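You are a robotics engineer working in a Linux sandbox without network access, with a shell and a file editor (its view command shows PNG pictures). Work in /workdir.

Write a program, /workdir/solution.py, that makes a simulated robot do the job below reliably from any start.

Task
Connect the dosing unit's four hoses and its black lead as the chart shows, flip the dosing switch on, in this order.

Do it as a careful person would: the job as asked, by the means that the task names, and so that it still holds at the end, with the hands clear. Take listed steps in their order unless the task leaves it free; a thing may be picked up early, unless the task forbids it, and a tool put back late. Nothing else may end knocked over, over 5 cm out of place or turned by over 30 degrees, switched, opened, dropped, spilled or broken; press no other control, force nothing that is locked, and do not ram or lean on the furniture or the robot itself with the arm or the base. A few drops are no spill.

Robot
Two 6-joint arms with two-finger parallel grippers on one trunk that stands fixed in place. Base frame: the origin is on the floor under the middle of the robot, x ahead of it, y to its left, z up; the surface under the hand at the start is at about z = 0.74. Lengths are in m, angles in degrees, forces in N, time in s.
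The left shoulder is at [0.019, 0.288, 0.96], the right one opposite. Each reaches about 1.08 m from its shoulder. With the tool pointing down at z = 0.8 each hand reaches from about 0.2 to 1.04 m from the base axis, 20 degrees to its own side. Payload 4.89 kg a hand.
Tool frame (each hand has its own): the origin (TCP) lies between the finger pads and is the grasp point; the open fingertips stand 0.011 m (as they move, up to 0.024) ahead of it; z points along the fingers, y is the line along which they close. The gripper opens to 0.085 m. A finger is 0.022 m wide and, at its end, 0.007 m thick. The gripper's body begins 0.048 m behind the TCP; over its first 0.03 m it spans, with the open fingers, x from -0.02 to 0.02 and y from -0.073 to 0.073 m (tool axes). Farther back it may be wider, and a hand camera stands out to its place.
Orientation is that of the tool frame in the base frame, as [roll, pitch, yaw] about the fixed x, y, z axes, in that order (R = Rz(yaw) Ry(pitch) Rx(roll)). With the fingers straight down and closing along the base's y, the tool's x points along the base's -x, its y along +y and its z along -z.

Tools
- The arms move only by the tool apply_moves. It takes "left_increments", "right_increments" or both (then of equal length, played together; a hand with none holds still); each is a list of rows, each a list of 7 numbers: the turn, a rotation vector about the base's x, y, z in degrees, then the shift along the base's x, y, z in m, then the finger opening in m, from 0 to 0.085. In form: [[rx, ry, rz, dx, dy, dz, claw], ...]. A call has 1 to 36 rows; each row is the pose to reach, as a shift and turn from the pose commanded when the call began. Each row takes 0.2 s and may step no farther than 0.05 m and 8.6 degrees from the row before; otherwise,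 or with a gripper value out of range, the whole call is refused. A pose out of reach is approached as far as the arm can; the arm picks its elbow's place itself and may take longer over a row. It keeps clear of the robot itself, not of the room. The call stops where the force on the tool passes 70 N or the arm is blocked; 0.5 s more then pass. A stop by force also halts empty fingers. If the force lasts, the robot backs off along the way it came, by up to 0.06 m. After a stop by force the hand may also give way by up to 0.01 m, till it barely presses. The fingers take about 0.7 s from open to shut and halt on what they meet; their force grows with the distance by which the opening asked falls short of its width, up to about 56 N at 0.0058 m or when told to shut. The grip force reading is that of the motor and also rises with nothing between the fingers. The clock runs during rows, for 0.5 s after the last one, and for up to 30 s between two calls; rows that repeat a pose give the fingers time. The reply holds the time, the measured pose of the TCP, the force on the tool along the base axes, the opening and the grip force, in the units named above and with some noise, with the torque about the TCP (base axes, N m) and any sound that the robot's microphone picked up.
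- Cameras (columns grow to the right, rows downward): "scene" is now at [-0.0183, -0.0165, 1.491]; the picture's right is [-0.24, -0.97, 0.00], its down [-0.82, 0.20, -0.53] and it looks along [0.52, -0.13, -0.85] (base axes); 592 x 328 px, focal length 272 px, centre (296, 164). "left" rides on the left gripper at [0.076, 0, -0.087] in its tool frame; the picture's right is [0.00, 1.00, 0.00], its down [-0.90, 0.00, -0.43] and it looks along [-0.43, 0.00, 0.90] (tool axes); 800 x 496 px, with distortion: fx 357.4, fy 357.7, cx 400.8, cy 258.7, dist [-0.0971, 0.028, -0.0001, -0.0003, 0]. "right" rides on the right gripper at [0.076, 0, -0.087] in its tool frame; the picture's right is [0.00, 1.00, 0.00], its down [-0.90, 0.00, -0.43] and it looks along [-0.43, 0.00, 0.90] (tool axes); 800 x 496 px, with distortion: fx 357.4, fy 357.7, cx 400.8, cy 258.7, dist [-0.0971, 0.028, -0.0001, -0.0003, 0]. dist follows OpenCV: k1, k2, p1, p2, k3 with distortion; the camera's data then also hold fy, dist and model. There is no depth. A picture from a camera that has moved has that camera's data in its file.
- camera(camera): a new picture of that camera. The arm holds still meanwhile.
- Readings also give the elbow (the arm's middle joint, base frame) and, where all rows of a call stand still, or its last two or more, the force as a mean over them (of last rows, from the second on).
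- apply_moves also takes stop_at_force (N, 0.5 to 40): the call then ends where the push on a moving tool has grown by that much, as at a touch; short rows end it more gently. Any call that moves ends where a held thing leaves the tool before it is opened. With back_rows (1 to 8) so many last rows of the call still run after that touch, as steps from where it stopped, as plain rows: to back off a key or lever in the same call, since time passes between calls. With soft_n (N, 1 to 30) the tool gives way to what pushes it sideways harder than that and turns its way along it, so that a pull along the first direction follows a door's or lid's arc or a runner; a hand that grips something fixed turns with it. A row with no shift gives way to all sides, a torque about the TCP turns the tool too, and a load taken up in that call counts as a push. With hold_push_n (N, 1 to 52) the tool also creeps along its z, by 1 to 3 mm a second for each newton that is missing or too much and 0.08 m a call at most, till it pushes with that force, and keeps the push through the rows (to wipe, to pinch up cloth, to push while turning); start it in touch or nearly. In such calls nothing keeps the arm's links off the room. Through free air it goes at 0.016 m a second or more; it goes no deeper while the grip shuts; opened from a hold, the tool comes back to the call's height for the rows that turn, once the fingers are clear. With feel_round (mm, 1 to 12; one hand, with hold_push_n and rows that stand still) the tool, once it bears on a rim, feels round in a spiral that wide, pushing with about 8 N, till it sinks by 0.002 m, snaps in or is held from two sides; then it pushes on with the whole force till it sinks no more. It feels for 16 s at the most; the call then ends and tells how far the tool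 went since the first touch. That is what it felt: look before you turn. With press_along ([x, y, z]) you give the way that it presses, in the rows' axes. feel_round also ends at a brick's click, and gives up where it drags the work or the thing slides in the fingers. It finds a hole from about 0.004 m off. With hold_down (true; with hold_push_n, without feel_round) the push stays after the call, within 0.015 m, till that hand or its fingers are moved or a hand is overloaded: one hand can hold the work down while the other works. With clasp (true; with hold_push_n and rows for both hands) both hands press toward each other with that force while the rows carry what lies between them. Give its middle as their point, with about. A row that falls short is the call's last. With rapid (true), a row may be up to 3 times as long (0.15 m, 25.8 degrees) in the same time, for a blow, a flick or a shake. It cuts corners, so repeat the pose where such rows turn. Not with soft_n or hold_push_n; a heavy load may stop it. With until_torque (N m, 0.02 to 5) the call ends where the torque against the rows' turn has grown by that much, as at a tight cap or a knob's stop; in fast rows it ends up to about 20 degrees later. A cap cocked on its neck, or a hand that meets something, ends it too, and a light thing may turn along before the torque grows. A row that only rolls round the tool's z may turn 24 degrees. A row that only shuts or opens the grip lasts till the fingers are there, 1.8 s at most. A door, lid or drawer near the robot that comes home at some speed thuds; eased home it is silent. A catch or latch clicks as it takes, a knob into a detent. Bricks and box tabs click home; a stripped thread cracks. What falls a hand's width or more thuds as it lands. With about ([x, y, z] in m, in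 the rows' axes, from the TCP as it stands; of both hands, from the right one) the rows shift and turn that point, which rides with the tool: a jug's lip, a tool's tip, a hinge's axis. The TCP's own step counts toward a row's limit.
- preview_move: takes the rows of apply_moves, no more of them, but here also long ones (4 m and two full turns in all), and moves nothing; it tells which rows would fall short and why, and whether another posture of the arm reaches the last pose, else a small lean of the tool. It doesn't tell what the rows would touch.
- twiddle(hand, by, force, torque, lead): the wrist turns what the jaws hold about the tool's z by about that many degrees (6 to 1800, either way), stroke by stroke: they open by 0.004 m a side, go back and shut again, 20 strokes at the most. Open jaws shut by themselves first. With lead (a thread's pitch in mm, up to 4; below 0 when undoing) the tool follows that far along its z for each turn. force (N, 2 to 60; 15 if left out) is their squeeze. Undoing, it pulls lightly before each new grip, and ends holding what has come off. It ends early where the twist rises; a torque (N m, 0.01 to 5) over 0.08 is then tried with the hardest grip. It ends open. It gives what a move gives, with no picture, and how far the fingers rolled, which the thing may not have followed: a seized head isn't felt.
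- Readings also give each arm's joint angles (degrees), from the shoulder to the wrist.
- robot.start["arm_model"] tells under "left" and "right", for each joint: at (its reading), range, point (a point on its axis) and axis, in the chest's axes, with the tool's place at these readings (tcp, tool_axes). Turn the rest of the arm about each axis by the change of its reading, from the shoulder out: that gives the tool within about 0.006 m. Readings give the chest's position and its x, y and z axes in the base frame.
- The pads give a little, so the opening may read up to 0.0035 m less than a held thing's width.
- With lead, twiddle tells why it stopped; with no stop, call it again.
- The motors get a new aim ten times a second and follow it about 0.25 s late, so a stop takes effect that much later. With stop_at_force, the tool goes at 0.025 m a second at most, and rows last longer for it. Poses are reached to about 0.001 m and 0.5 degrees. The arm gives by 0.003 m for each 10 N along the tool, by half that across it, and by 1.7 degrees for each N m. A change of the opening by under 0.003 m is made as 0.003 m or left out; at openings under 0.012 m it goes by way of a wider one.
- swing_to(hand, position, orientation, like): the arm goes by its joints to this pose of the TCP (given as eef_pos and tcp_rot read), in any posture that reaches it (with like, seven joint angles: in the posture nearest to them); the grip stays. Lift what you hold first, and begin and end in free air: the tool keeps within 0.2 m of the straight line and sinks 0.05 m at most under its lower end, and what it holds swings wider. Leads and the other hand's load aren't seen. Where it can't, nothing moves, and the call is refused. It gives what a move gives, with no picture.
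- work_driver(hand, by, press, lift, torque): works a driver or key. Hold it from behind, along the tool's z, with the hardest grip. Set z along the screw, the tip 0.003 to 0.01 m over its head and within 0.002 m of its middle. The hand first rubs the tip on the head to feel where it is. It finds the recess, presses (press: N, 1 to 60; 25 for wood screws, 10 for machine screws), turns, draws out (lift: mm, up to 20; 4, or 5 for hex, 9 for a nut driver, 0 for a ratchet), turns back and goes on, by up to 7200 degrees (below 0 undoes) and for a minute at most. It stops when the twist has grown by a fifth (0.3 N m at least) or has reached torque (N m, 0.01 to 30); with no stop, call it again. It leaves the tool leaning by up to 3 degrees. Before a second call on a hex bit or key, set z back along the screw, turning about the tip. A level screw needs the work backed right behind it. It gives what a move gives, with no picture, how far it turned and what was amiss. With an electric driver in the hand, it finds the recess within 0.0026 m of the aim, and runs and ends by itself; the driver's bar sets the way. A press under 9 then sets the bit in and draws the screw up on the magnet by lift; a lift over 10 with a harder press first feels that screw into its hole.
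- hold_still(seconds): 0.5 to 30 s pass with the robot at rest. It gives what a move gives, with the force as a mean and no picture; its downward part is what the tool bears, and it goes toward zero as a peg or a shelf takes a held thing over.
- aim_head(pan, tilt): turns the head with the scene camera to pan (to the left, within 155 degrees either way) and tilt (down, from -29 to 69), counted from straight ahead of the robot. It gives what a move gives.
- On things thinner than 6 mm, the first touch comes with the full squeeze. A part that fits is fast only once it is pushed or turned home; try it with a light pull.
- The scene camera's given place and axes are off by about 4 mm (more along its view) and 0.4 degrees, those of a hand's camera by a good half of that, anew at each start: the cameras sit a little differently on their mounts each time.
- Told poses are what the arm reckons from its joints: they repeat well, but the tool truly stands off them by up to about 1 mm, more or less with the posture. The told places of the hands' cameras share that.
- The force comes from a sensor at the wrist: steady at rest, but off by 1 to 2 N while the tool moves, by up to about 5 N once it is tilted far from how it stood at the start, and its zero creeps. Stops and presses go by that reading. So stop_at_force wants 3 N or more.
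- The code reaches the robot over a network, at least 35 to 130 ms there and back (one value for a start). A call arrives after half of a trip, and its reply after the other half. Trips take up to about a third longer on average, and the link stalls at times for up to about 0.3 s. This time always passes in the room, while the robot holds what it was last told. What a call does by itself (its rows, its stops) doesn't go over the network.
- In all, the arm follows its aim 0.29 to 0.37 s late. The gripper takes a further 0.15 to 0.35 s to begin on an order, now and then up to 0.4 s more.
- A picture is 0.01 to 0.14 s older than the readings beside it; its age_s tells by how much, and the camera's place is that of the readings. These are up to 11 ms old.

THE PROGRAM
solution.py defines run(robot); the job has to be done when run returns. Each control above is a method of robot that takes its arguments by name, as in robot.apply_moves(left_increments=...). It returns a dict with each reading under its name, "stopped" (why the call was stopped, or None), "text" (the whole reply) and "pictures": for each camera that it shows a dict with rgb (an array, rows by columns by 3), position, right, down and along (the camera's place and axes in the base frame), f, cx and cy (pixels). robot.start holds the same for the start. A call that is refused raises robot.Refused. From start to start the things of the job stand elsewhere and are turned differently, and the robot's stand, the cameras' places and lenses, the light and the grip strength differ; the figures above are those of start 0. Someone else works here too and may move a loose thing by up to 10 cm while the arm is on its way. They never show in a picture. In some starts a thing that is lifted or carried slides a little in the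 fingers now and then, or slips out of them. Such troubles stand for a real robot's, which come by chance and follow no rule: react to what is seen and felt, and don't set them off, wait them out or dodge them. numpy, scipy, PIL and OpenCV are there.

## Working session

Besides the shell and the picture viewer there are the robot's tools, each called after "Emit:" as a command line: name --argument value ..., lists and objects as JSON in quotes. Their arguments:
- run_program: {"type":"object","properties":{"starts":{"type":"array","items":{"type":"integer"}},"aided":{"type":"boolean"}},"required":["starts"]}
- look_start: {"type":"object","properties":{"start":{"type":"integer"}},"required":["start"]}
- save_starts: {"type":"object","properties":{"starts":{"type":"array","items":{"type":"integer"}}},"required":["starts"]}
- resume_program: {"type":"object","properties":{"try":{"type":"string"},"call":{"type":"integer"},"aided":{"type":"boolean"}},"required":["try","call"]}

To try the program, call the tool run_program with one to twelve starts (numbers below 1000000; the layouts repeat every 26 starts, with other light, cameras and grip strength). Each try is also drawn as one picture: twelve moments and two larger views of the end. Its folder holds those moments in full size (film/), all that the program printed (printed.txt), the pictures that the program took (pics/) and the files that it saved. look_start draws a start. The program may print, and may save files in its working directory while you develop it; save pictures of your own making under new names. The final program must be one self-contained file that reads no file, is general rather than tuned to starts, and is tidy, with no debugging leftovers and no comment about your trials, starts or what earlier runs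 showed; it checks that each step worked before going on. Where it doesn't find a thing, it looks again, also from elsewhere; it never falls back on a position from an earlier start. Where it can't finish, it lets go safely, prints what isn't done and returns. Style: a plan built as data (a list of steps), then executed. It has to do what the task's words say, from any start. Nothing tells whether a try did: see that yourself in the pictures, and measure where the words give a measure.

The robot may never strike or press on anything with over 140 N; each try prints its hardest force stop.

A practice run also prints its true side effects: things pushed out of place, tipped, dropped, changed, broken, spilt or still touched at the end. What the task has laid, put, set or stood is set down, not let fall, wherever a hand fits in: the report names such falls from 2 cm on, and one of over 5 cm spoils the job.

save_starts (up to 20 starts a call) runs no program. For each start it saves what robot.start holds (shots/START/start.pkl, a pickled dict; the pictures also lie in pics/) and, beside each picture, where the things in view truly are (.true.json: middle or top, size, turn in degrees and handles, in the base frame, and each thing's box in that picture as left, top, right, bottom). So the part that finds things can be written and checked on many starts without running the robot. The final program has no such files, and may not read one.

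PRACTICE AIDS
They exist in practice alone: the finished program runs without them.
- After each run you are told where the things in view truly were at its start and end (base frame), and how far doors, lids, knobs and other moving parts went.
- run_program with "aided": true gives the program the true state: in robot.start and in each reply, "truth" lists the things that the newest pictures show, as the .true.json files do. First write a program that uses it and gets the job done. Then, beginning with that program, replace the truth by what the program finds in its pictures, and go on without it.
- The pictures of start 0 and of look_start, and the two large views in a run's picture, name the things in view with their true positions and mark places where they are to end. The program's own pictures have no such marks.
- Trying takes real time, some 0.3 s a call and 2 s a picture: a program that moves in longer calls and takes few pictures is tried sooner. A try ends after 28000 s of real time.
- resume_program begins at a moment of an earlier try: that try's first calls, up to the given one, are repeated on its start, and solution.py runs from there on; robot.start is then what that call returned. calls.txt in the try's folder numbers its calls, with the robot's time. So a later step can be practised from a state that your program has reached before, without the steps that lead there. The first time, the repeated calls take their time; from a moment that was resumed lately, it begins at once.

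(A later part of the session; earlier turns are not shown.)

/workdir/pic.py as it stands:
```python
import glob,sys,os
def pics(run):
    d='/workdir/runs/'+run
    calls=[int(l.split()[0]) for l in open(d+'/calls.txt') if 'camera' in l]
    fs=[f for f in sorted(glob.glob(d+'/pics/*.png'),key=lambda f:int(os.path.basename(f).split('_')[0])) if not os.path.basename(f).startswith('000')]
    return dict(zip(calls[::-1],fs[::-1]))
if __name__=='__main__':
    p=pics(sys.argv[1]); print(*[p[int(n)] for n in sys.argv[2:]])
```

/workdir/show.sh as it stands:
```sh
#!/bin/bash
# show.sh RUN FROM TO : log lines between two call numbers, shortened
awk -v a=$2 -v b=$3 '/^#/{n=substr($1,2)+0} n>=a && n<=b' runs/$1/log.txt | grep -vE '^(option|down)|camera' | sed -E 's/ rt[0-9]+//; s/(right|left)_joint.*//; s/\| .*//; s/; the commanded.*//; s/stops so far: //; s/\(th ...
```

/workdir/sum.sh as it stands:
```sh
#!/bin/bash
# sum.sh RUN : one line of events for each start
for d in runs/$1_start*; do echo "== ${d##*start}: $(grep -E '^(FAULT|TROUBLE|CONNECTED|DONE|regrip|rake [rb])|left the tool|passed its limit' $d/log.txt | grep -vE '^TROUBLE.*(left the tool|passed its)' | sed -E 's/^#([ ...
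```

```bash
cd /workdir && ./sum.sh 029; grep -n "passed its limit" runs/029_start73/log.txt | cut -c1-260; grep -E "^push" runs/029_start73/log.txt | cut -c1-600
```

```text
== 56: 2 T(something is in the way );F0;T(left hand has lost its e);OK;regrip 0.0097;F0;T(left hand has lost its e);OK;F0;T(left hand has lost its e);OK;F0;T(left hand has lost its e);OK;F0;T(left hand has lost its e);OK;DONE 730 1359.9 2904 114;
== 57: rake;F0;T(left hand has lost its e);OK;F0;T(left hand has lost its e);OK;SLIP#343;T(left hand did not get wh);F0;T(left hand has lost its e);OK;F0;T(left hand has lost its e);OK;F0;T(left hand has lost its e);regrip 0.0;T(end for unit PROBE does );OK;DONE 837 1521.2 3108 122;
== 68: F0;T(left hand has lost its e);OK;F0;T(left hand has lost its e);2 T(something is in the way );OK;F0;T(left hand has lost its e);OK;F0;T(left hand has lost its e);OK;F0;T(left hand has lost its e);OK;DONE 781 1546.8 3056 132;
== 69: rake;F0;T(left hand has lost its e);OK;F0;T(left hand has lost its e);OK;F0;T(left hand has lost its e);OK;F0;T(left hand has lost its e);OK;F0;T(left hand has lost its e);OK;DONE 703 1305.3 2713 113;
== 70: rake;F0;T(left hand has lost its e);OK;F0;T(left hand has lost its e);OK;F0;T(left hand has lost its e);OK;F0;T(left hand has lost its e);OK;F0;T(left hand has lost its e);OK;DONE 698 1293.0 2674 110;
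== 71: rake;F0;T(left hand has lost its e);OK;F0;T(left hand has lost its e);OK;F0;T(left hand has lost its e);OK;F0;T(left hand has lost its e);OK;F0;T(left hand has lost its e);OK;DONE 711 1359.6 2819 116;
== 72: rake;SLIP#157;T(left hand did not get wh);F0;T(left hand has lost its e);OK;F0;T(left hand has lost its e);OK;SLIP#651;T(left hand did not get wh);F0;T(left hand has lost its e);OK;
== 73: rake;F0;T(left hand has lost its e);OK;F0;T(left hand has lost its e);OK;F0;T(left hand has lost its e);OK;F0;T(left hand has lost its e);STOP106#568;STOP92#570;STOP108#573;STOP115#576;OK;F0;T(left hand has lost its e);OK;DONE 719 1392.9 2868 118;
741:#568 t1124.4 rt2284 l [0.4819, 0.2986, 0.8051] [-170.5, 17.8, -176.9] F[-6.4, 0.6, -12.0] w0.0163 stops so far: 1, the hardest at 106 N stopped in row 1 (left hand): the force on the tool passed its limit at 106 N (the readings are from after the
743:#570 t1126.7 rt2296 l [0.4815, 0.3006, 0.8058] [-165.1, 16.9, -175.6] F[-2.8, 2.2, -2.7] w0.0163 stops so far: 2, the hardest at 106 N stopped in row 1 (left hand): the force on the tool passed its limit at 92 N (the readings are from after the 
746:#573 t1129.8 rt2307 l [0.4821, 0.302, 0.8065] [-163.4, 17.4, -174.9] F[-12.8, -1.8, -3.1] w0.0163 stops so far: 3, the hardest at 108 N stopped in row 1 (left hand): the force on the tool passed its limit at 108 N (the readings are from after the
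749:#576 t1133.0 rt2320 l [0.4822, 0.3052, 0.8058] [-153.4, 16.3, -172.6] F[-7.2, -1.2, -5.8] w0.0163 heard: snap stops so far: 4, the hardest at 115 N stopped in row 1 (left hand): the force on the tool passed its limit at 115 N (the readings are from after t
push right red -7.0:-0 -3.4:-0 -0.5:-0 2.1:-0 4.0:5 5.0:8 8.2:8 8.6:13 9.6:21(-4) 10.2:17(-8) 10.3:20(-4) 10.4:18 [] z -0.9
push right red 10.4:18 10.9:27 14.9:21(7) ['heard: snap'] z -0.8
push left red -5.8:-0 [] z -0.2
push right red -6.5:-0 -3.7:1 -0.7:0 2.0:0 3.5:6 5.2:9 8.4:9 8.9:16 9.8:18(-4) 10.2:18(-8) 10.5:19(-4) 10.4:18 [] z -1.3
push right red 10.4:18 10.5:27 11.7:31(7) 12.4:33(14) 13.0:33(21) 16.7:24(28) ['heard: snap'] z -0.3
push left red -5.8:-0 -2.8:0 0.6:-0 2.9:1 3.7:7 5.2:11 8.4:9(-4) 9.1:16(-4) 9.9:18(-8) 10.1:18(-4) 10.3:22 [] z -0.7
push left red 10.3:22 11.1:26(7) 14.4:25(14) ['heard: snap'] z -0.4
push right blue -6.3:-0 -3.1:-1 -0.4:-0 2.5:0 3.6:6 5.6:8 8.6:9 9.2:14 10.3:18(-4) 10.7:18(-8) 10.8:20(-4) 11.2:20 [] z -0.8
push right blue 11.2:20 13.4:20(7) ['heard: snap'] z -0.9
push left blue -5.1:-0 [] z 0.3
push right blue -6.5:-0 -3.6:1 -1.0:0 2.1:0 3.6:5 5.3:8 8.7:8 9.2:15 10.0:18(-4) 10.5:19(-8) 10.3:20(-4) 10.6:20 [] z -0.7
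push right blue 10.6:20 11.2:24(7) 13.1:27(14) 16.0:30(21) ['heard: snap'] z -0.0
push left blue -5.0:-0 -2.8:0 0.3:-0 3.0:2 4.1:7 6.1:10 9.0:10 10.0:16 10.8:17(-4) 11.1:21(-8) 11.1:20(-4) 11.7:16 [] z -0.1
push left blue 11.7:16 15.0:17 ['heard: snap'] z 0.0
push right blue -6.1:-0 -3.3:1 0.1:0 2.7:0 3.6:8 4.7:12 8.0:9(-4) 8.9:17(-4) 9.3:17(-8) 9.5:20(-4) 9.6:20 [] z -0.5
push right blue 9.6:20 10.4:27(7) 11.3:31(14) 14.2:27(21) 16.0:29(28) ['heard: snap'] z 0.0
push left blue -5.7:-0 [] z 0.5
push right blue -5.9:-0 -3.1:-0 -0.3:0 2.7:0 3.4:6 3.8:13 7.8:7(-4) 8.7:15(-4) 9.1:18(-8) 9.7:22(-4) 9.7:18 [] z 0.1
push right blue 9.7:18 9.8:24 10.7:31(7) 14.2:23(14) ['heard: snap'] z -0.2
push left blue -5.2:-0 -2.8:-0 0.4:0 2.8:1 3.9:8 7.3:6 8.8:11 10.6:14(-4) 11.2:18(-8) 11.4:19(-4) 11.8:20 [] z -0.4
push left blue 11.8:20 15.8:17(7) ['heard: snap'] z 0.1
push right red -6.2:-0 -3.2:-0 -0.4:0 2.4:0 3.6:4 4.3:9 8.0:8 8.5:13 9.2:20(-4) 9.6:18(-8) 9.6:21(-4) 9.8:17 [] z -0.9
push right red 9.8:17 9.8:26 11.6:25(7) 14.7:28(14) ['heard: snap'] z -0.8
push left red -5.5:-0 [] z 0.6
push right red -7.0:-0 -3.7:-0 -0.7:0 2.3:0 3.3:5 4.2:9 7.3:7 8.4:14 8.9:20(-4) 9.3:18(-8) 9.3:19(-4) 9.6:22 [] z -0.9
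push right red 9.6:22 10.5:26(7) 13.8:23(14) ['heard: snap'] z -0.8
push left red -5.7:-0 -2.6:0 0.9:0 2.8:1 5.1:4 6.5:10 7.9:14 11.1:11(-4) 11.8:17(-8) 12.0:21(-4) 12.1:17 [] z -0.5
push left red 12.1:17 12.2:26 13.7:28(7) 17.6:7(14) 17.1:11(14) 17.0:3(14) 16.9:16(14) 16.9:23(14) 17.8:13(21) 17.8:3(21) 18.1:28(21) 17.9:8(28) ['heard: snap'] z 3.2
push right black -6.6:-0 -3.5:1 -0.3:0 2.5:1 5.5:0 8.5:0 10.1:4 12.4:6 15.2:7 17.0:8 17.8:15 19.0:16(-4) 20.7:17(-8) 22.6:15(-4) 25.0:13 27.8:13 29.5:15 ['heard: snap'] z -0.2
push left black -5.6:-0 [] z -0.3
push right black -6.3:-0 -3.1:-0 -0.6:0 2.2:0 5.0:0 8.1:0 10.3:3 11.7:8 15.1:8 17.6:9 18.7:15 18.8:18(-4) 19.7:18(-8) 19.9:19(-4) 20.2:20 [] z -0.3
push right black 20.2:20 25.3:15(7) 28.4:13(7) 30.7:15(7) ['heard: snap'] z 0.2
push left black -4.8:-0 -2.0:0 0.8:0 3.9:-0 7.0:0 9.6:0 11.3:4 11.6:10 11.9:19 15.9:9(-4) 18.2:11(-4) 20.2:14(-8) 21.2:17(-4) 22.6:16 [] z -1.7
push left black 22.6:16 25.9:15 30.2:13 ['heard: snap'] z -2.0
```

```bash
cd /workdir && cat src/b_vision.py
```

```text
# ---------------------------------------------------------------- pictures

class View:
    """A hand camera's picture, with the means to look up points of the room in it."""

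    FINGER_ROW = 0.1           # below this slope from the camera's axis the fingers hide the room

    def __init__(self, picture, shift=0.0):
        self.eye = np.array(picture['position'], float) + shift
        self.axes = np.array([picture[name] for name in ('right', 'down', 'along')], float)
        self.focal = np.array([picture['f'], picture.get('fy', picture['f'])], float)
        self.centre = np.array([picture['cx'], picture['cy']], float)
        self.dist = np.array(picture.get('dist', np.zeros(5)), float)
        rgb = cv2.GaussianBlur(np.asarray(picture['rgb'], np.float32), (0, 0), 0.6)
        pixels = rgb.reshape(-1, 3)[::7]
        grey = np.ptp(pixels, axis=1) < 0.35 * pixels.max(axis=1)
        cast = np.median(pixels[grey], axis=0) + 1 if grey.any() else np.ones(3)
        r, g, b = np.moveaxis(rgb * (cast.mean() / cast).astype(np.float32), 2, 0)
        dark = -np.log(np.maximum(np.maximum(r, g), b) + 8)
        self.layers = {
            'red': np.clip((r - np.maximum(g, b)) / (r + 20), 0, 1),
            'blue': np.clip((b - np.maximum(r, 0.6 * g)) / (b + 20), 0, 1),
            'black': 1.5 * dark - 0.75 * cv2.GaussianBlur(dark, (0, 0), 5),
            'white': 0.7 * np.log(np.minimum(np.minimum(r, g), b) + 20),
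        }

    def slopes(self, points):
        local = (points - self.eye) @ self.axes.T
        return local[..., :2] / np.maximum(local[..., 2:], 1e-3)

    def project(self, points):
        slopes = np.clip(self.slopes(points), -3, 3)
        x, y = slopes[..., 0], slopes[..., 1]
        k1, k2, p1, p2, k3 = self.dist
        r2 = x * x + y * y
        radial = 1 + r2 * (k1 + r2 * (k2 + r2 * k3))
        bent = np.stack([x * radial + 2 * p1 * x * y + p2 * (r2 + 2 * x * x),
                         y * radial + 2 * p2 * x * y + p1 * (r2 + 2 * y * y)], axis=-1)
        return bent * self.focal + self.centre

    def sees(self, points):
        pixel = self.project(points)
        size = np.array(self.layers['red'].shape[::-1])
        inside = ((pixel > 2) & (pixel < size - 3)).all(axis=-1)
        return inside & (self.slopes(points)[..., 1] < self.FINGER_ROW)

    def sample(self, layer, points):
        """The values of a layer at a two-dimensional array of points."""
        return cv2.remap(self.layers[layer], self.project(points).astype(np.float32), None,
                         cv2.INTER_LINEAR, borderMode=cv2.BORDER_REPLICATE)

    def margin(self, point, stage):
        """How far to either side of an edge to look, from a coarse stage (0) to the finest (1)."""
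        finest = max(1.4 * np.linalg.norm(point - self.eye) / self.focal[0], 0.0011)
        return 0.003 + stage * (finest - 0.003)


def disc(diameter):
    return cv2.getStructuringElement(cv2.MORPH_ELLIPSE, (diameter, diameter))


def maximise(score, spreads, rounds, count=240):
    """Search round zero for the offsets that score(offsets, stage) likes best, coarse to fine."""
    random = np.random.default_rng(0)
    best, spread = np.zeros(len(spreads)), np.array(spreads, float)
    for stage in np.linspace(0, 1, rounds):
        trials = best + spread * random.standard_normal((count, len(best)))
        trials[0] = best
        elite = trials[np.argsort(-score(trials, stage))[:count // 12]]
        best, spread = elite.mean(axis=0), 0.35 * spread + 0.8 * elite.std(axis=0)
    return best, float(score(best[None], 1.0)[0])


def camera_shift(sightings):
    """How far a camera sits off its told place (tool axes), from where its open fingers show."""
    tip, half, gap, thick = 0.011, 0.0105, WIDE_OPEN / 2, 0.007
    edges = []
    for way in (-1, 1):
        edges += [(half, way * (gap + y), tip - 0.0003, 0.8, 0, 0.6) for y in (0.002, 0.0035, 0.005)]
        edges += [(x, way * gap, tip, 0, -0.9 * way, 0.45) for x in np.linspace(-0.007, 0.007, 4)]
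        edges += [(-half, way * gap, z, -0.6, -0.8 * way, 0) for z in np.linspace(-0.022, 0.007, 5)]
        edges += [(half, way * (gap + thick), z, 0.3, 0.95 * way, 0) for z in (0.005, 0.007, 0.009)]
    points, outward = np.split(np.array(edges), 2, axis=1)

    def score(shifts):
        steps = [view.sample('black', pose.to_base(points - shifts[:, None] - 0.0005 * outward))
                 - view.sample('black', pose.to_base(points - shifts[:, None] + 0.0005 * outward))
                 for view, pose in sightings]
        return np.tanh(np.array(steps) / 1.5).mean(axis=(0, 2))

    span = np.arange(-0.009, 0.0091, 0.0006)
    grid = np.stack(np.meshgrid(span, span, span + 0.0015), axis=-1).reshape(-1, 3)
    start = grid[np.argmax(score(grid))]
    offset, clarity = maximise(lambda offsets, _: score(start + offsets), [0.0005] * 3, 4)
    return start + offset if clarity > 0.25 else np.zeros(3)


# ---------------------------------------------------------------- sockets and switch

def socket_score(view, colour, centres, margin):
    """How well a disc with a dark hole, facing the robot, shows at each of these centres."""
    angles = np.radians(np.arange(0, 360, 15))
    ring = np.outer(np.cos(angles), Y) + np.outer(np.sin(angles), Z)

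    def circle(layer, radius):
        return view.sample(layer, centres[:, None] + radius * ring)

    rim = circle(colour, DISC_RADIUS - margin) - circle(colour, DISC_RADIUS + margin)
    if colour == 'black':
        return np.tanh(rim / 0.35).mean(axis=1)
    hole = circle(colour, 0.0085) - circle(colour, 0.003)
    return 0.8 * np.tanh(rim / 0.5).mean(axis=1) + 0.2 * np.tanh(hole / 0.4).mean(axis=1)


def fit_socket(view, colour, guess, reach):
    """The socket's mouth within reach of the guess, and how clearly it shows."""
    steps = np.arange(-reach, reach + 1e-6, 0.002)
    grid = guess + (steps[:, None, None] * X + steps[None, :, None] * Y).reshape(-1, 3)
    start = grid[np.argmax(socket_score(view, colour, grid, 0.003))]

    def score(offsets, stage):
        return socket_score(view, colour, start + offsets @ [X, Y], view.margin(start, stage))

    offset, clarity = maximise(score, [0.002, 0.0015], 5, 120)
    return start + offset @ [X, Y], clarity


def find_row(views):
    """The point of the boxes' fronts under the switch, from the pattern of coloured sockets."""
    step = 0.003
    xs, ys = np.arange(0.3, 0.9, step), np.arange(-0.8, 0.7, step)
    grid = np.stack(np.broadcast_arrays(xs[:, None], ys[None], SOCKET_HEIGHT), axis=-1)
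    clarity = {}
    for colour in ('red', 'blue'):
        clarity[colour] = np.zeros(grid.shape[:2], np.float32)
        for view in views:
            near = cv2.dilate(view.sample(colour, grid), disc(7)) > 0.3
            rows, columns = np.nonzero(near & view.sees(grid))
            for part in np.array_split(np.arange(len(rows)), len(rows) // 8000 + 1):
                if len(part):
                    cells = rows[part], columns[part]
                    found = socket_score(view, colour, grid[cells], 0.003)
                    clarity[colour][cells] = np.maximum(clarity[colour][cells], found)
        clarity[colour] = cv2.dilate(clarity[colour], disc(3))
    fixed = [socket for name, socket in SOCKETS.items() if name not in PACKS and socket[0] != 'black']
    pattern = np.mean([np.roll(clarity[colour], -round(left / step), axis=1)
                       for colour, left in fixed], axis=0)
    pattern = cv2.GaussianBlur(pattern, (0, 0), 0.8)
    cell = np.unravel_index(np.argmax(pattern), pattern.shape)
    return grid[cell] if pattern[cell] > 0.3 else None


def fit_switch(view, guess):
    """The rotary switch near the guess: its pivot, the yaw of its stripe, and how clearly it shows."""
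    rim = heading(np.r_[-135:-44:15, 45:136:15])
    stripe = np.linspace(0.008, 0.02, 6)[:, None] * X + (SWITCH_TOP - SWITCH_BASE) * Z
    dark = np.concatenate([0.0148 * rim, stripe + 0.0037 * Y, stripe - 0.0037 * Y])
    light = np.concatenate([0.0182 * rim, stripe, stripe])
    steps = np.arange(-0.008, 0.0081, 0.001)
    dx, dy, yaws = (values.ravel() for values in np.meshgrid(steps, steps, np.arange(-12, 103, 3)))
    pivots = at_height(guess, SWITCH_BASE) + np.outer(dx, X) + np.outer(dy, Y)
    axes = Rotation.from_euler('z', -yaws[:, None], degrees=True).as_matrix()
    step = view.sample('white', pivots[:, None] + light @ axes) - view.sample('white', pivots[:, None] + dark @ axes)
    scores = np.tanh(step / 0.7).mean(axis=1)
    best = scores > scores.max() - 0.02
    return pivots[best].mean(axis=0), yaws[best].mean(), scores.max()


# ---------------------------------------------------------------- couplings and plugs

def edge_model(colour):
    """The edges of a coupling or plug, as groups of points: (layer, sign of the step, halo, points).

    A point is: place along the axis, radius when seen from behind, radius when seen from ahead,
    angle round the axis from the line of sight, and the way across the edge (sideways, lengthways).
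    A sign of 0 stands for an edge that may be lighter or darker than what lies beside it.
    The halo is a strip outside the edge that is passed over, since the thing's shadow lies there.
    """
    def side(first, last, count, radius, ways=(-1, 1)):
        return [(s, radius, radius, 90 * way, way, 0)
                for s in np.linspace(first, last, count) for way in ways]

    def rim(s, behind, ahead, angles, way):
        return [(s, behind, ahead, angle, 0, way) for angle in angles]

    body, collar, nose, pin = BODY_RADIUS - 0.0002, 0.00525, 0.00475, 0.00275
    tube, halo = TUBE_RADIUS[colour], 0.003 * (colour == 'black')
    groups = [(colour, 1, halo, side(-0.011, 0.011, 7, body, [way])) for way in (-1, 1)]
    if colour == 'black':
        groups += [(colour, 1, halo, side(-0.0225, -0.019, 2, collar) + side(-0.040, -0.029, 3, tube)
                    + rim(BODY_END, body, -body, (-60, -45, 45, 60), 1)),
                   (colour, 1, 0, rim(BODY_END + 0.001, body, pin, (-8, 0, 8), 1)),
                   (colour, 0, 0, side(0.022, 0.041, 5, pin) + rim(TIP[colour], pin, -pin, (0,), 1))]
    else:
        groups += [(colour, 1, 0, side(-0.036, -0.029, 3, tube) + rim(-COLLAR_END, tube, collar, (-15, 15), 1)),
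                   (colour, 1, 0, rim(BODY_END, body, nose, (-20, 0, 20), 1)),
                   (colour, 1, 0, rim(-BODY_END, collar, body, (-25, 0, 25), -1)),
                   ('white', 0, 0, side(-0.022, -0.018, 2, collar) + side(0.0195, 0.0245, 2, nose)
                    + rim(-BODY_END, collar, body, (-15, 15), 1) + rim(BODY_END, body, nose, (-10, 10), 1))]
    return [(*group, np.array(points).T) for *group, points in groups]


EDGES = {colour: edge_model(colour) for colour in TIP}


@dataclass(eq=False)
class End:
    """A coupling or plug: the middle of its body, the way its nose points, how clearly it shows."""
    colour: str
    centre: np.ndarray
    axis: np.ndarray
    clarity: float = 0.0

    def overlaps(self, other):
        return np.linalg.norm(self.centre - other.centre) < 0.015


def end_score(view, edges, centres, axes, margin):
    """How well these edges of a coupling or plug show at each of these poses."""
    sight = unit(view.eye - centres)
    across = unit(np.cross(axes, sight))
    facing = np.cross(across, axes)
    slant = np.sum(axes * sight, axis=1, keepdims=True)
    stretch = 1 / np.maximum(np.sqrt(1 - slant ** 2), 0.4)
    merits = []
    for layer, sign, halo, (s, behind, ahead, angle, sideways, lengthways) in edges:
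        radius = np.where(slant < 0, behind, ahead)
        middle = (centres[:, None] + s[:, None] * axes[:, None]
                  + (radius * np.sin(np.radians(angle)))[..., None] * across[:, None]
                  + (radius * np.cos(np.radians(angle)))[..., None] * facing[:, None])
        out = sideways[:, None] * across[:, None] + lengthways[:, None] * (stretch * axes)[:, None]
        step = view.sample(layer, middle - margin * out) - view.sample(layer, middle + (margin + halo) * out)
        merits.append(np.tanh((step if sign else np.abs(step)) / 0.35).mean(axis=1))
    return 0.6 * np.mean(merits, axis=0) + 0.4 * np.min(merits, axis=0)


def fit_end(view, guess):
    """Refine the pose of an end that lies on the table."""
    def poses(offsets):
        return guess.centre + offsets[:, :2] @ [X, Y], heading(yaw_of(guess.axis) + offsets[:, 2])

    def score(offsets, stage):
        return end_score(view, EDGES[guess.colour], *poses(offsets), view.margin(guess.centre, stage))

    offset, clarity = maximise(score, [0.002, 0.002, 6], 8)
    centres, axes = poses(offset[None])
    return End(guess.colour, centres[0], axes[0], clarity)


def search_ends(view, colour, near, yaws, reach):
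    """The end that fits best on the table within reach of a point, at one of these yaws.

    If it fits almost as well the other way round, that is given too.
    """
    steps = np.arange(-reach, reach + 1e-6, 0.003)
    dx, dy, yaw = (values.ravel() for values in np.meshgrid(steps, steps, yaws))
    centres = at_height(near, LYING) + np.outer(dx, X) + np.outer(dy, Y)
    scores = end_score(view, EDGES[colour], centres, heading(yaw), 0.003)
    best = np.argmax(scores)
    if scores[best] < 0.35:
        return [End(colour, centres[best], heading(yaw[best]))]
    reverse = np.where(heading(yaw) @ heading(yaw[best]) < 0, scores, -1)
    cells = [best, np.argmax(reverse)] if reverse.max() > scores[best] - 0.3 else [best]
    ends = [fit_end(view, End(colour, centres[k], heading(yaw[k]))) for k in cells]
    return [end for end in ends if end.clarity > max(other.clarity for other in ends) - 0.15]


def find_end(view, guess):
    """The end on the table that was last seen as the guess, now from close by."""
    end, = search_ends(view, guess.colour, guess.centre, yaw_of(guess.axis) + np.arange(-24, 25, 6), 0.015)
    log('find_end', guess.colour, end.centre, end.centre - guess.centre, round(yaw_of(end.axis)), '%.2f' % end.clarity)
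    if end.clarity < CLEAR_END[end.colour]:
        raise Trouble(f'an end of a {end.colour} hose is no longer where it lay')
    return end


def held_pitch(view, colour, pose):
    """How far a held end has turned up or down in the fingers (degrees), from where its rims show."""
    rims = [('black', 1, -0.012, 0.0083, (-40, -20, 0, 20, 40))]
    if colour == 'black':
        rims += [('white', -1, BODY_END, 0.0078, (-60, -45, -30, -8, 0, 8, 30, 45, 60))]
    else:
        rims += [(colour, 1, -0.021, 0.0035, (-30, 0, 30)), (colour, 1, BODY_END, 0.0078, (-10, 0, 10)),
                 ('white', 1, -0.012, 0.0047, (-50, -25, 0, 25, 50))]
    edges = [(layer, 1, 0, np.array([(s, radius, radius, angle, 0, way) for angle in angles]).T)
             for layer, way, s, radius, angles in rims]
    pitches, slides = (values.reshape(-1, 1) for values in
                       np.meshgrid(np.arange(-25, 36), np.arange(-0.008, 0.0081, 0.0005)))
    axes = pose.turn.apply(Rotation.from_euler('y', pitches, degrees=True).apply(NOSE))
    scores = end_score(view, edges, pose.to_base(SEAT) + slides * axes, axes, 0.0008)
    return pitches[scores > scores.max() - 0.03].mean()


def plugged_clarity(view, colour, mouth):
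    """How clearly the body and the tube of an end show sticking out of this socket."""
    steps = np.arange(-0.005, 0.0051, 0.001)
    centres = mouth - BODY_END * X + (steps[:, None, None] * X + steps[None, :, None] * Y).reshape(-1, 3)
    return end_score(view, EDGES[colour][:3], centres, np.tile(X, (len(centres), 1)), 0.002).max()


def fit_tube(view, colour, point, axis):
    """The middle and the direction of a tube that passes near the point, and how clearly it shows."""
    side = np.cross(Z, axis)
    along = np.linspace(-0.015, 0.015, 9)[:, None]

    def score(offsets, stage):
        middles = point + along * axis + (offsets[:, :1] + offsets[:, 1:] * along.T)[..., None] * side
        inner = view.sample(colour, middles)
        return np.min([np.tanh((inner - view.sample(colour, middles + way * 0.006 * side)) / 0.35).mean(axis=1)
                       for way in (-1, 1)], axis=0) - 20 * np.abs(offsets[:, 0])

    (shift, slope), clarity = maximise(score, [0.003, 0.1], 5)
    return point + shift * side, unit(axis + slope * side), clarity


# ---------------------------------------------------------------- the table top

@dataclass(eq=False)
class Hose:
    """A loose hose or lead: the course of its tube from right to left, and its ends if they show."""
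    colour: str
    path: np.ndarray
    ends: dict

    @classmethod
    def along(cls, path, first, last=None):
        if path[0, 1] > path[-1, 1]:
            return cls(first.colour, path[::-1], {'right': last, 'left': first})
        return cls(first.colour, path, {'right': first, 'left': last})

    @property
    def outline(self):
        """Discs (x, y, radius) that together cover it as seen from above."""
        discs = [(*point[:2], TUBE_RADIUS[self.colour]) for point in self.path]
        for end in filter(None, self.ends.values()):
            discs += [(*(end.centre + s * end.axis)[:2], BODY_RADIUS if abs(s) < BODY_END else 0.005)
                      for s in np.arange(-COLLAR_END, TIP[self.colour], 0.004)]
        return np.array(discs)


class TableMap:
    """The top of the table as the given views show it, and the hoses that lie on it."""

    STEP = 0.0015

    def __init__(self, views, row, free):
        """free(points) tells where on the table a loose hose can lie."""
        self.views = views
        self.origin = np.array([row[0] - TABLE_DEPTH - 0.04, row[1] - 0.34, TABLE + 0.003])
        rows, columns = np.mgrid[:round(0.52 / self.STEP), :round((1.33 - self.origin[1]) / self.STEP)]
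        self.grid = self.origin + self.STEP * (rows[..., None] * X + columns[..., None] * Y)
        distances = np.array([np.where(view.sees(self.grid),
                                       np.linalg.norm(self.grid - view.eye, axis=-1), np.inf)
                              for view in views])
        self.source = distances.argmin(axis=0)
        self.valid = np.isfinite(distances.min(axis=0)) & free(self.grid)
        self.tubes, self.bodies = {}, {}
        for colour in TIP:
            layers = [view.sample(colour, self.grid) for view in views]
            self.tubes[colour] = self.merge(
                [np.tanh(cv2.morphologyEx(layer, cv2.MORPH_TOPHAT, disc(11)) / 0.35) for layer in layers])
            self.bodies[colour] = self.merge(
                [cv2.erode(cv2.morphologyEx(layer, cv2.MORPH_TOPHAT, disc(23)), disc(7)) for layer in layers])
        coloured = cv2.dilate(np.maximum(self.tubes['red'], self.tubes['blue']), disc(5))
        self.tubes['black'] *= 1 - 0.7 * coloured
        self.bodies['black'] *= np.maximum(self.bodies['red'], self.bodies['blue']) < 0.1

    def merge(self, maps):
        return np.where(self.valid, np.choose(self.source, maps), 0).astype(np.float32)

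    def lookup(self, values, points):
        cells = np.rint((points - self.origin)[..., :2] / self.STEP).astype(int)
        cells = np.clip(cells, 0, np.array(values.shape) - 1)
        return values[cells[..., 0], cells[..., 1]]

    def ends(self, colour):
        """All ends of this colour that show, the clearest first."""
        thick = cv2.GaussianBlur(self.bodies[colour], (0, 0), 1.5)
        peaks = np.argwhere((thick == cv2.dilate(thick, disc(13))) & (thick > 0.15))
        peaks = sorted(map(tuple, peaks), key=lambda cell: -thick[cell])[:30]
        found = [end for cell in peaks for view in self.views if view.sees(self.grid[cell])
                 for end in search_ends(view, colour, self.grid[cell], np.arange(0, 360, 12), 0.012)]
        ends = []
        for end in sorted(found, key=lambda end: -end.clarity):
            if end.clarity > CLEAR_END[colour] and not any(
                    end.overlaps(other) and end.axis @ other.axis > -0.7 for other in ends):
                ends.append(end)
        return ends

    def follow(self, end, others):
        """Follow the tube from an end. Gives its likeliest course and those to the other ends."""
        pace, turns = 0.006, np.arange(-21, 22, 7.0)
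        paths = at_height(end.centre - COLLAR_END * end.axis, self.origin[2])[None, None]
        yaws, scores = np.array([yaw_of(-end.axis)]), np.zeros(1)
        likeliest, joins = (0.0, paths[0]), {}
        for count in range(1, round(1.12 * HOSE_LENGTH / pace)):
            parent, turn = (values.ravel() for values in np.meshgrid(np.arange(len(yaws)), turns))
            yaws = yaws[parent] + turn
            ahead = pace * heading(yaws)
            tips = paths[parent, -1] + ahead
            seen = np.mean([self.lookup(self.tubes[end.colour], tips - part * ahead)
                            for part in (0, 0.5)], axis=0)
            scores = scores[parent] + seen - 0.35 - 0.35 * (turn / turns[-1]) ** 2
            order = np.argsort(-scores)
            states = np.column_stack([tips[order, :2] / 0.002, yaws[order] / 10]).round()
            keep = order[np.sort(np.unique(states, axis=0, return_index=True)[1])[:300]]
            paths = np.concatenate([paths[parent[keep]], tips[keep, None]], axis=1)
            yaws, scores = yaws[keep], scores[keep]
            if count * pace <= HOSE_LENGTH and scores[0] > likeliest[0]:
                likeliest = scores[0], paths[0]
            for other in others if count * pace > 0.88 * HOSE_LENGTH else ():
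                gap = (paths[:, -1] - (other.centre - COLLAR_END * other.axis))[:, :2]
                meets = np.flatnonzero((np.linalg.norm(gap, axis=1) < 0.007)
                                       & (heading(yaws) @ other.axis > 0.75))
                if len(meets):
                    merit = scores[meets[0]] / count - 3 * abs(count * pace - HOSE_LENGTH)
                    if merit > joins.get(other, (0.0,))[0]:
                        joins[other] = merit, paths[meets[0]]
        return likeliest[1], joins

    def hoses(self, counts, ignore):
        """The loose hoses, so many of each colour at most; ignore(end) leaves ends out."""
        ends = {colour: self.ends(colour) for colour in TIP}
        ends['black'] = [plug for plug in ends['black'] if all(
            np.linalg.norm(plug.centre - end.centre - part * end.axis) > 0.0135
            for end in ends['red'] + ends['blue'] for part in (-0.03, -0.015, 0, 0.015))][:8]
        return [hose for colour, count in counts.items() if count for hose in self.join(
            [end for end in ends[colour] if not ignore(end)])[:count]]

    def join(self, ends):
        """Pair ends of one colour up by their tubes; the surest hoses come first."""
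        traces = {end: self.follow(end, [other for other in ends if other is not end]) for end in ends}
        options = [(1 + merit * end.clarity * other.clarity, path, end, other)
                   for end in ends for other, (merit, path) in traces[end][1].items()]
        options += [(end.clarity * min(len(path) / 40, 1), path, end) for end, (path, _) in traces.items()
                    if end.clarity > CLEAR_END[end.colour] + 0.22 and len(path) > 8]
        hoses, taken = [], []
        for _, path, *pair in sorted(options, key=lambda option: -option[0]):
            if not any(end.overlaps(other) for end in pair for other in taken):
                taken += pair
                hoses.append(Hose.along(path, *pair))
        return hoses

    def lies_under(self, hose, other):
        """Whether the other hose, of another colour, shows on top where the two cross."""
        if hose.colour == other.colour:
            return False
        fine = np.concatenate([hose.path[:-1] + part * np.diff(hose.path, axis=0) for part in (0, 0.33, 0.67)])
        gaps = np.linalg.norm(fine[:, None, :2] - other.outline[:, :2], axis=-1).min(axis=1)
        crossings = fine[gaps < 0.0033]
        if not len(crossings):
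            return False
        own, others = (0.5 if colour == 'black' else self.lookup(self.tubes[colour], crossings).mean()
                       for colour in (hose.colour, other.colour))
        return own < others

    def strays(self, hoses):
        """Discs on all that is red or blue and belongs to none of these hoses."""
        coloured = cv2.erode(np.maximum(self.tubes['red'], self.tubes['blue']), disc(3))[::2, ::2]
        points = self.grid[::2, ::2][coloured > 0.6][:, :2]
        for discs in (hose.outline for hose in hoses):
            gaps = np.linalg.norm(points[:, None] - discs[:, :2], axis=-1) - discs[:, 2]
            points = points[gaps.min(axis=1) > 0.005]
        return np.column_stack([points, np.full(len(points), 0.002)])
```

```bash
cd /workdir && ./show.sh 029_start73 548 582 330; echo; grep -n "passed its limit" runs/029_start68/log.txt | cut -c1-260; grep -h "hardest" runs/029_start68/*.txt | tail -1 | cut -c1-200
```

```text
#548 t1103.6 r [0.4745,0.0956,0.804] [-178.5,16.4,-179.5] F[-21.5,-1.6,0.8] w0.0163
push right red -7.0:-0 -3.7:-0 -0.7:0 2.3:0 3.3:5 4.2:9 7.3:7 8.4:14 8.9:20(-4) 9.3:18(-8) 9.3:19(-4) 9.6:22 [] z -0.9
#549 t1104.7 r [0.4754,0.0935,0.804] [174.6,16.1,178.3] F[-24.9,0.2,1.6] w0.0163
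#550 t1105.7 r [0.4787,0.0912,0.8037] [167.7,16.0,176.6] F[-22.3,0.9,0.6] w0.0163 heard: snap
push right red 9.6:22 10.5:26(7) 13.8:23(14) ['heard: snap'] z -0.8
#551 t1106.7 r [0.479,0.0907,0.8035] [166.2,16.6,176.1] F[-3.2,2.8,-3.6] w0.0163
#552 t1107.7 r [0.479,0.0907,0.8034] [165.7,16.6,175.8] F[-1.2,0.8,-1.4] w0.0163
#553 t1108.9 l [0.4593,0.2961,0.8047] [180.0,16.4,-179.9] F[0.2,0.9,-0.3] w0.0163
#554 t1110.0 l [0.4592,0.2951,0.8057] [180.0,16.4,-179.9] F[0.5,0.6,-0.5] w0.0163
#555 t1111.2 l [0.4592,0.2952,0.8056] [180.0,16.4,-179.9] F[0.5,0.7,-0.5] w0.0163
#556 t1112.2 l [0.4623,0.2952,0.8057] [180.0,16.4,-179.9] F[0.3,0.6,-0.5] w0.0163
#557 t1113.2 l [0.4656,0.2955,0.8056] [180.0,16.8,179.6] F[0.3,0.7,-0.4] w0.0163
#558 t1114.2 l [0.4677,0.2954,0.8052] [-180.0,16.3,-179.8] F[-0.1,0.6,-0.6] w0.0163
#559 t1115.2 l [0.4699,0.2958,0.8053] [179.9,16.6,179.6] F[-3.0,0.8,-0.4] w0.0163
#560 t1116.2 l [0.4714,0.2951,0.8052] [179.9,16.2,-179.8] F[-9.4,1.6,0.0] w0.0163
#561 t1117.2 l [0.4729,0.2948,0.805] [179.9,16.0,-179.9] F[-13.7,1.2,0.7] w0.0163
#562 t1118.2 l [0.4759,0.2947,0.8046] [177.1,16.5,178.9] F[-10.7,-0.2,-0.8] w0.0163
#563 t1119.2 l [0.4767,0.293,0.8047] [173.3,16.1,178.3] F[-16.4,0.3,2.2] w0.0163
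#564 t1120.2 l [0.4769,0.2937,0.8047] [174.7,16.1,178.2] F[-20.3,1.9,0.8] w0.0163
#565 t1121.2 l [0.4768,0.2949,0.8044] [178.8,16.8,179.9] F[-16.5,0.0,-0.1] w0.0163
push left red -5.7:-0 -2.6:0 0.9:0 2.8:1 5.1:4 6.5:10 7.9:14 11.1:11(-4) 11.8:17(-8) 12.0:21(-4) 12.1:17 [] z -0.5
#566 t1122.2 l [0.4772,0.2954,0.8048] [179.8,16.1,179.8] F[-25.3,2.4,2.9] w0.0163
#567 t1123.3 l [0.4785,0.2971,0.8051] [-174.7,16.6,-178.4] F[-27.2,0.4,1.3] w0.0163
#568 t1124.4 l [0.4819,0.2986,0.8051] [-170.5,17.8,-176.9] F[-6.4,0.6,-12.0] w0.0163 1,the hardest at 106 N stopped in row 1 (left hand): the force on the tool passed its limit at 106 N 
#569 t1125.4 l [0.4816,0.3001,0.8059] [-168.5,17.2,-176.8] F[-10.2,0.0,1.8] w0.0163 1,the hardest at 106 N
#570 t1126.7 l [0.4815,0.3006,0.8058] [-165.1,16.9,-175.6] F[-2.8,2.2,-2.7] w0.0163 2,the hardest at 106 N stopped in row 1 (left hand): the force on the tool passed its limit at 92 N 
#571 t1127.7 l [0.4815,0.3,0.8065] [-165.3,16.7,-175.5] F[-15.7,1.2,0.5] w0.0163 2,the hardest at 106 N
#572 t1128.7 l [0.4815,0.3,0.8066] [-165.3,16.7,-175.5] F[-22.3,0.2,0.6] w0.0163 2,the hardest at 106 N
#573 t1129.8 l [0.4821,0.302,0.8065] [-163.4,17.4,-174.9] F[-12.8,-1.8,-3.1] w0.0163 3,the hardest at 108 N stopped in row 1 (left hand): the force on the tool passed its limit at 108 N 
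#574 t1130.8 l [0.4822,0.3025,0.8076] [-160.7,16.7,-174.1] F[-2.8,-0.9,-10.4] w0.0163 3,the hardest at 108 N
#575 t1131.8 l [0.4826,0.3033,0.8079] [-159.2,16.2,-173.6] F[-27.5,-1.4,8.0] w0.0163 3,the hardest at 108 N
#576 t1133.0 l [0.4822,0.3052,0.8058] [-153.4,16.3,-172.6] F[-7.2,-1.2,-5.8] w0.0163 heard: snap 4,the hardest at 115 N stopped in row 1 (left hand): the force on the tool passed its limit at 115 N 
push left red 12.1:17 12.2:26 13.7:28(7) 17.6:7(14) 17.1:11(14) 17.0:3(14) 16.9:16(14) 16.9:23(14) 17.8:13(21) 17.8:3(21) 18.1:28(21) 17.9:8(28) ['heard: snap'] z 3.2
#577 t1134.0 l [0.482,0.3065,0.8065] [-153.3,15.8,-172.4] F[1.1,2.7,-4.1] w0.0163 4,the hardest at 115 N
#578 t1135.6 l [0.4802,0.3055,0.8066] [-152.4,15.6,-172.4] F[-6.7,0.8,-0.5] w0.0301 r [0.4798,0.0905,0.8031] [165.4,16.4,175.7] F[1.4,0.1,0.0] w0.0301 4,the hardest at 115 N
#579 t1137.4 l [0.4635,0.3316,0.8573] [-152.5,14.7,-172.6] F[-0.3,1.5,-0.6] w0.0301 r [0.4619,0.0767,0.8588] [165.4,16.4,175.7] F[0.8,-0.1,-0.3] w0.0301 4,the hardest at 115 N
CONNECTED detergent IN
#580 t1142.2 l [0.4307,-0.122,1.0297] [-179.9,-11.8,179.9] F[0.5,1.2,-0.3] w0.0301 r [0.4001,-0.5004,1.0302] [179.9,0.1,-179.8] F[0.7,0.8,0.3] w0.0301 4,the hardest at 115 N
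#582 t1146.2 l [0.444,0.3282,1.0299] [-179.9,-12.3,180.0] F[0.6,0.4,-0.1] w0.0301 r [0.4001,-0.5001,1.0302] [-179.9,0.1,179.8] F[0.6,1.3,1.1] w0.0301 4,the hardest at 115 N
```

```bash
cd /workdir && sed -n 560,580p runs/029_start73/calls.txt | cut -c1-300; grep -n "^held" runs/029_start73/log.txt | tr '\n' ' '; ls runs/029_start73 | head -30; cat held.py | head -30; cat shots/21/*.true.json | python3 -c "
import sys,json,re
t=sys.stdin.read()
print(t[:2500])"
```

```text
560 1116.2 s apply_moves
561 1117.2 s apply_moves
562 1118.2 s apply_moves
563 1119.2 s apply_moves
564 1120.2 s apply_moves
565 1121.2 s apply_moves
566 1122.2 s apply_moves
567 1123.3 s apply_moves
568 1124.4 s apply_moves
569 1125.4 s apply_moves
570 1126.7 s apply_moves
571 1127.7 s apply_moves
572 1128.7 s apply_moves
573 1129.8 s apply_moves
574 1130.8 s apply_moves
575 1131.8 s apply_moves
576 1133.0 s apply_moves
577 1134.0 s apply_moves
578 1135.6 s apply_moves
579 1137.4 s apply_moves
580 1142.2 s apply_moves
175:held right -2.0 178:held left -1.5 238:held right 0.0 241:held left -2.5 333:held right -2.0 336:held left -1.5 393:held right -1.0 396:held left -1.0 483:held right -1.2 486:held left -1.5 548:held right -1.0 551:held left -2.0 635:held right -8.5 638:held left -10.6 700:held right -8.0 703:held left -8.0 794:held right 1.0 797:held left 0.2 858:held right 1.2307692307692308 861:held left 7.857142857142857 calls.txt
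film
film.png
log.txt
map01.png
map02.png
map03.png
map04.png
map05.png
map06.png
map07.png
map08.png
map09.png
map10.png
map11.png
map12.png
map13.png
map14.png
map15.png
map16.png
map17.png
map18.png
map19.png
map20.png
map21.png
map22.png
pics
printed.txt
solution.py
import glob,re,sys,cv2,numpy as np
from pic import pics
def held(runs):
    out=[]
    for d in runs:
        run=d.split('/')[-1]; P=pics(run); L=open(d+'/log.txt').read().split('\n'); last={}
        for i,l in enumerate(L):
            if l.startswith('#') and ' t' in l:
                for m in re.finditer(r' ([lr]) \[([^\]]*)\] \[([^\]]*)\]',l): last[m[1]]=(eval(m[2]),eval(m[3]))
            if l.startswith('socket'):
                n=int(L[i-1].split()[0][1:]); hand=l.split()[1]; name=l[len('socket '+hand)+1:l.index('[')].strip()
                pushes=[]
                for k in L[i+1:]:
                    if k.startswith(('CONNECTED','TROUBLE')): break
                    if k.startswith('push '+hand): pushes.append(k)
                out.append(dict(run=run,n=n,f=P[n],hand=hand,name=name,pose=last[hand[0]],pushes=pushes))
    return out
if __name__=='__main__':
    from mont import mont
    H=held(sorted(glob.glob('runs/'+sys.argv[1]+'*')))
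    ims=[]
    for h in H:
        im=cv2.imread(h['f'])[255:415,350:460].copy()
        im=np.uint8(255*(im/255.)**0.7)
        cv2.putText(im,h['run'].split('start')[1]+h['hand'][0]+' %d'%len(h['pushes']),(2,12),0,0.42,(0,255,255),1); ims.append(im)
    mont(ims,16,'v/a.png',1.0); print(len(ims))
cat: 'shots/21/*.true.json': No such file or directory
```

```bash
cd /workdir && cp solution.py v/solution_029.py && cat > solution.py <<'EOF'
def run(robot):
    r = robot.hold_still(seconds=1)
    print(r['text'][:900])
    robot.camera(camera='left')
    robot.aim_head(pan=25, tilt=52)
    robot.camera(camera='scene')
EOF
```

```text
(no output)
```

Emit:
resume_program --try "029_start73" --call 567 --aided true

```text
start 73: the program ran to its end; ended at 1127 s after 4 calls; force stops 0; side effects: dose det is still touched; dose red hose a is still touched; dose red hose b is still touched; picture: runs/030_start73/film.png
truly, at the start (base frame, m): red hose middle [0.468, 0.067, 0.744]; red coupling middle [0.452, 0.3, 0.748], turned 4.0 degrees; red coupling middle [0.482, -0.166, 0.748], turned -177.0 degrees; blue hose middle [0.392, 0.174, 0.744]; blue coupling middle [0.443, 0.401, 0.748], turned 171.0 degrees; blue coupling middle [0.311, -0.044, 0.749], turned -1.0 degrees; red hose middle [0.338, -0.007, 0.748]; red coupling middle [0.32, 0.226, 0.749], turned 3.0 degrees; red coupling middle [0.332, -0.239, 0.748], turned 178.0 degrees; blue hose middle [0.368, -0.068, 0.749]; blue coupling middle [0.274, 0.135, 0.757], turned 40.0 degrees; blue coupling middle [0.364, -0.293, 0.749], turned 167.0 degrees; black lead middle [0.278, -0.07, 0.744]; black plug middle [0.281, 0.172, 0.749], turned 172.0 degrees; black plug middle [0.273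, -0.312, 0.748], turned -1.0 degrees; dosing switch middle [0.566, -0.114, 0.857], turned to 0.0 degrees (shut 0.0, open 90.0)
truly, at the end (base frame, m): red hose middle [0.378, 0.191, 0.771]; red coupling middle [0.493, 0.295, 0.785], turned 88.0 degrees; red coupling middle [0.493, 0.095, 0.785], turned 87.0 degrees; blue hose middle [0.38, 0.091, 0.764]; blue coupling middle [0.494, 0.194, 0.784], turned -84.0 degrees; blue coupling middle [0.493, -0.01, 0.785], turned -90.0 degrees; red hose middle [0.386, -0.081, 0.762]; red coupling middle [0.493, -0.205, 0.784], turned 81.0 degrees; red coupling middle [0.493, 0.047, 0.785], turned 94.0 degrees; blue hose middle [0.378, -0.154, 0.764]; blue coupling middle [0.493, -0.26, 0.785], turned 88.0 degrees; blue coupling middle [0.493, -0.058, 0.785], turned 161.0 degrees; black lead middle [0.327, 0.911, 0.744]; dosing switch middle [0.566, -0.114, 0.857], turned to 0.0 degrees (shut 0.0, open 90.0); detergent pack middle [0.566, 0.295, 0.823], turned -90.0 degrees; rinse aid pack middle [0.565, 0.195, 0.822], turned -90.0 degrees
truly, parts that move: dosing switch turns from 0 (shut) to 90 (open) degrees: 0 at the start, 0 to 0 on the way, 0 at the end
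clock: 1124.9
left_eef_pos: [0.4809, 0.2972, 0.8046]
left_tcp_rot: [-174.3, 17.7, -178.3]
left_force: [-22.0, 2.6, -0.4]
left_mean force: [-28.65, 1.52, 1.28]
left_moment: [-0.13, 0.35, -0.03]
left_grip_width: 0.0163
left_grip_force: 56.2
left_joint angles: [-5.5, 14.3, 0.0, 145.4, 177.0, 83.2, -3.6]
left_elbow: [0.1651, 0.423, 1.372]
right_eef_pos: [0.4787, 0.0905, 0.8036]
right_tcp_rot: [165.4, 16.7, 175.7]
right_force: [-1.0, -1.9, -4.4]
right_mean force: [-1.26, -0.56, -4.71]
right_moment: [0.08, 0.37, 0.01]
right_grip_width: 0.0163
right_grip_force: 56.8
right_joint angles: [39.0, 34.2, 0.0, 110.8, 167.0, 90.4, 41.1]
right_elbow: [0.2408, -0.264, 1.311]
chest position: [-0.0007, 0.0001, 0.9601]
chest axes: [[1.0, 0.0, 0.0008], [0.0, 1.0, 0.0], [-0.0008, 0.0, 1.0]]
head pan, tilt: [1.5, 55.9]
```

View /workdir/runs/030_start73/film.png

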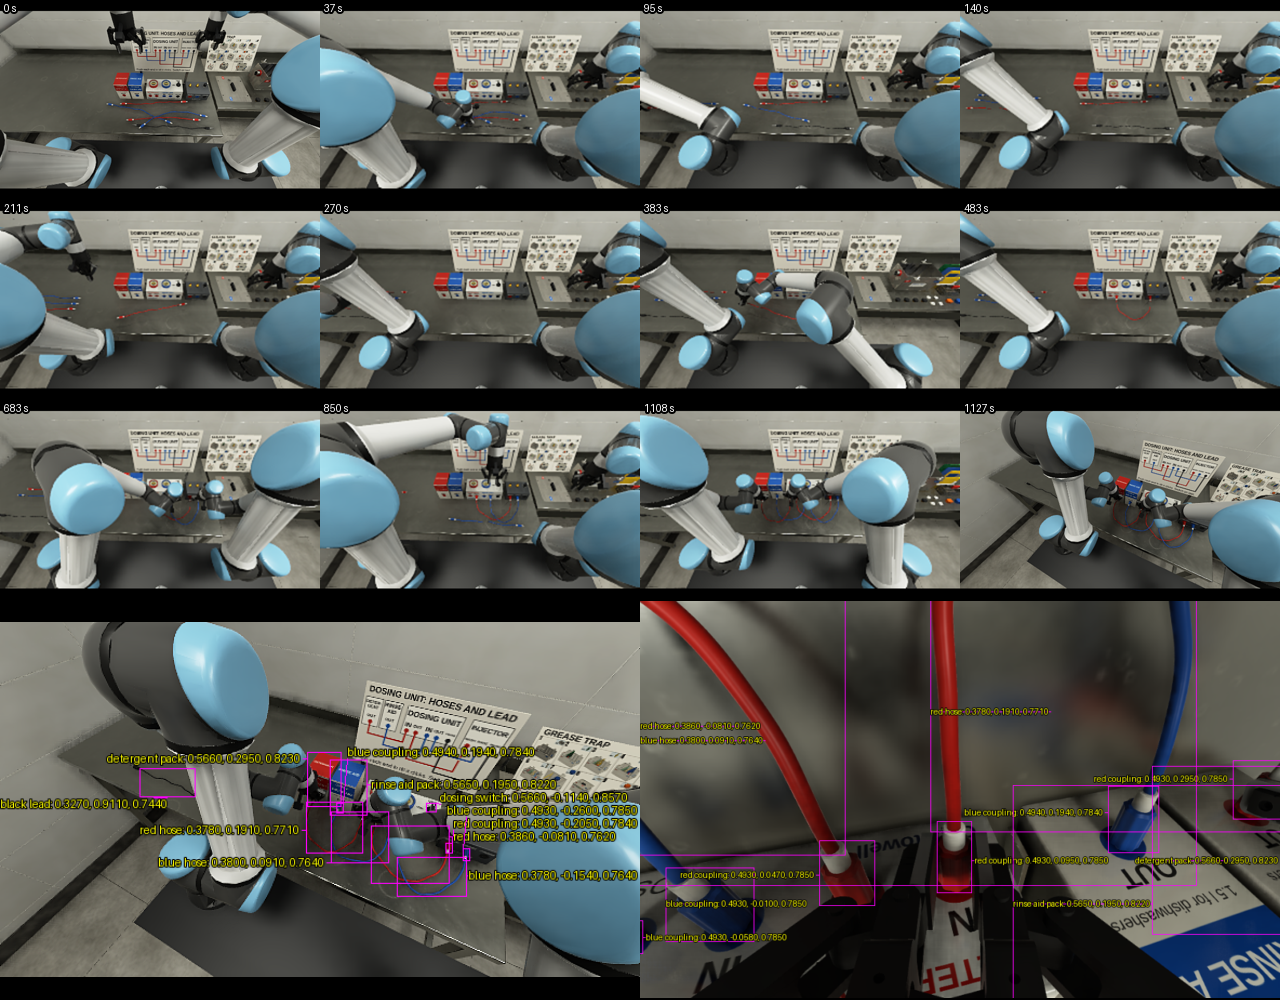

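```bash
cd /workdir; ls runs/030_start73 runs/030_start73/film; ls runs/030_start73/pics | tail -8; cat solution.py | head
```

```text
runs/030_start73:
calls.txt
film
film.png
pics
printed.txt
solution.py

runs/030_start73/film:
00_0s.png
01_37s.png
02_95s.png
03_140s.png
04_211s.png
05_270s.png
06_383s.png
07_483s.png
08_683s.png
09_850s.png
10_1108s.png
11_1127s.png
619_left.json
619_left.png
621_scene.json
621_scene.png
def run(robot):
    r = robot.hold_still(seconds=1)
    print(r['text'][:900])
    robot.camera(camera='left')
    robot.aim_head(pan=25, tilt=52)
    robot.camera(camera='scene')
```

View /workdir/runs/030_start73/pics/619_left.png

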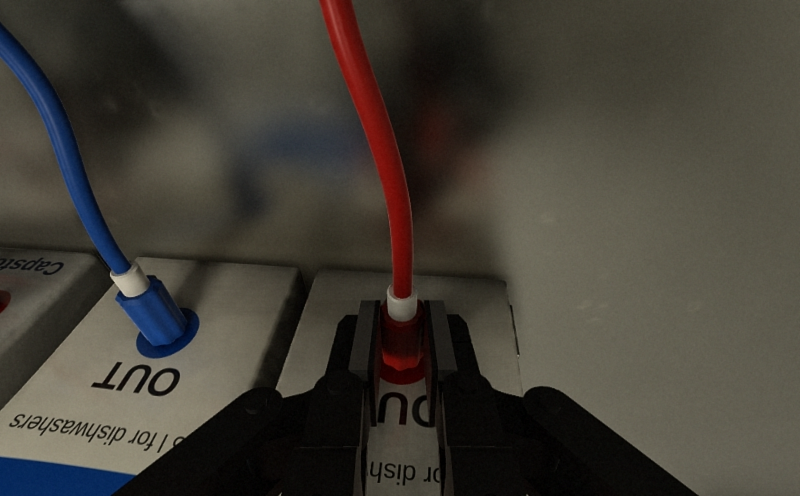

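```bash
cd /workdir && tail -5 runs/030_start73/printed.txt; tail -5 runs/030_start73/calls.txt; ls shots | head -40; ls shots/21 shots/21/* | head -20
```

```text
right_joint angles: [39.0, 34.2, 0.0, 110.8, 167.0, 90.4, 41.1]
right_elbow: [0.2408, -0.264, 1.311]
chest position: [-0.0007, 0.0001, 0.9601]
chest axes: [[1.0, 0.0, 0.0008], [0.0, 1.0, 0.0], [-0.0008, 0.0, 1.0]]
head pan, tilt: [1.5, 55.9]
567 1123.3 s apply_moves
568 1124.9 s hold_still
569 1125.0 s camera
570 1126.5 s aim_head
571 1126.6 s camera
0
1
10
11
12
13
14
15
16
17
18
19
2
20
21
22
23
24
25
3
4
5
6
7
8
9
shots/21/start.pkl

shots/21:
pics
start.pkl

shots/21/pics:
000_left.json
000_left.png
000_left.true.json
000_right.json
000_right.png
000_right.true.json
000_scene.json
000_scene.png
000_scene.true.json
```

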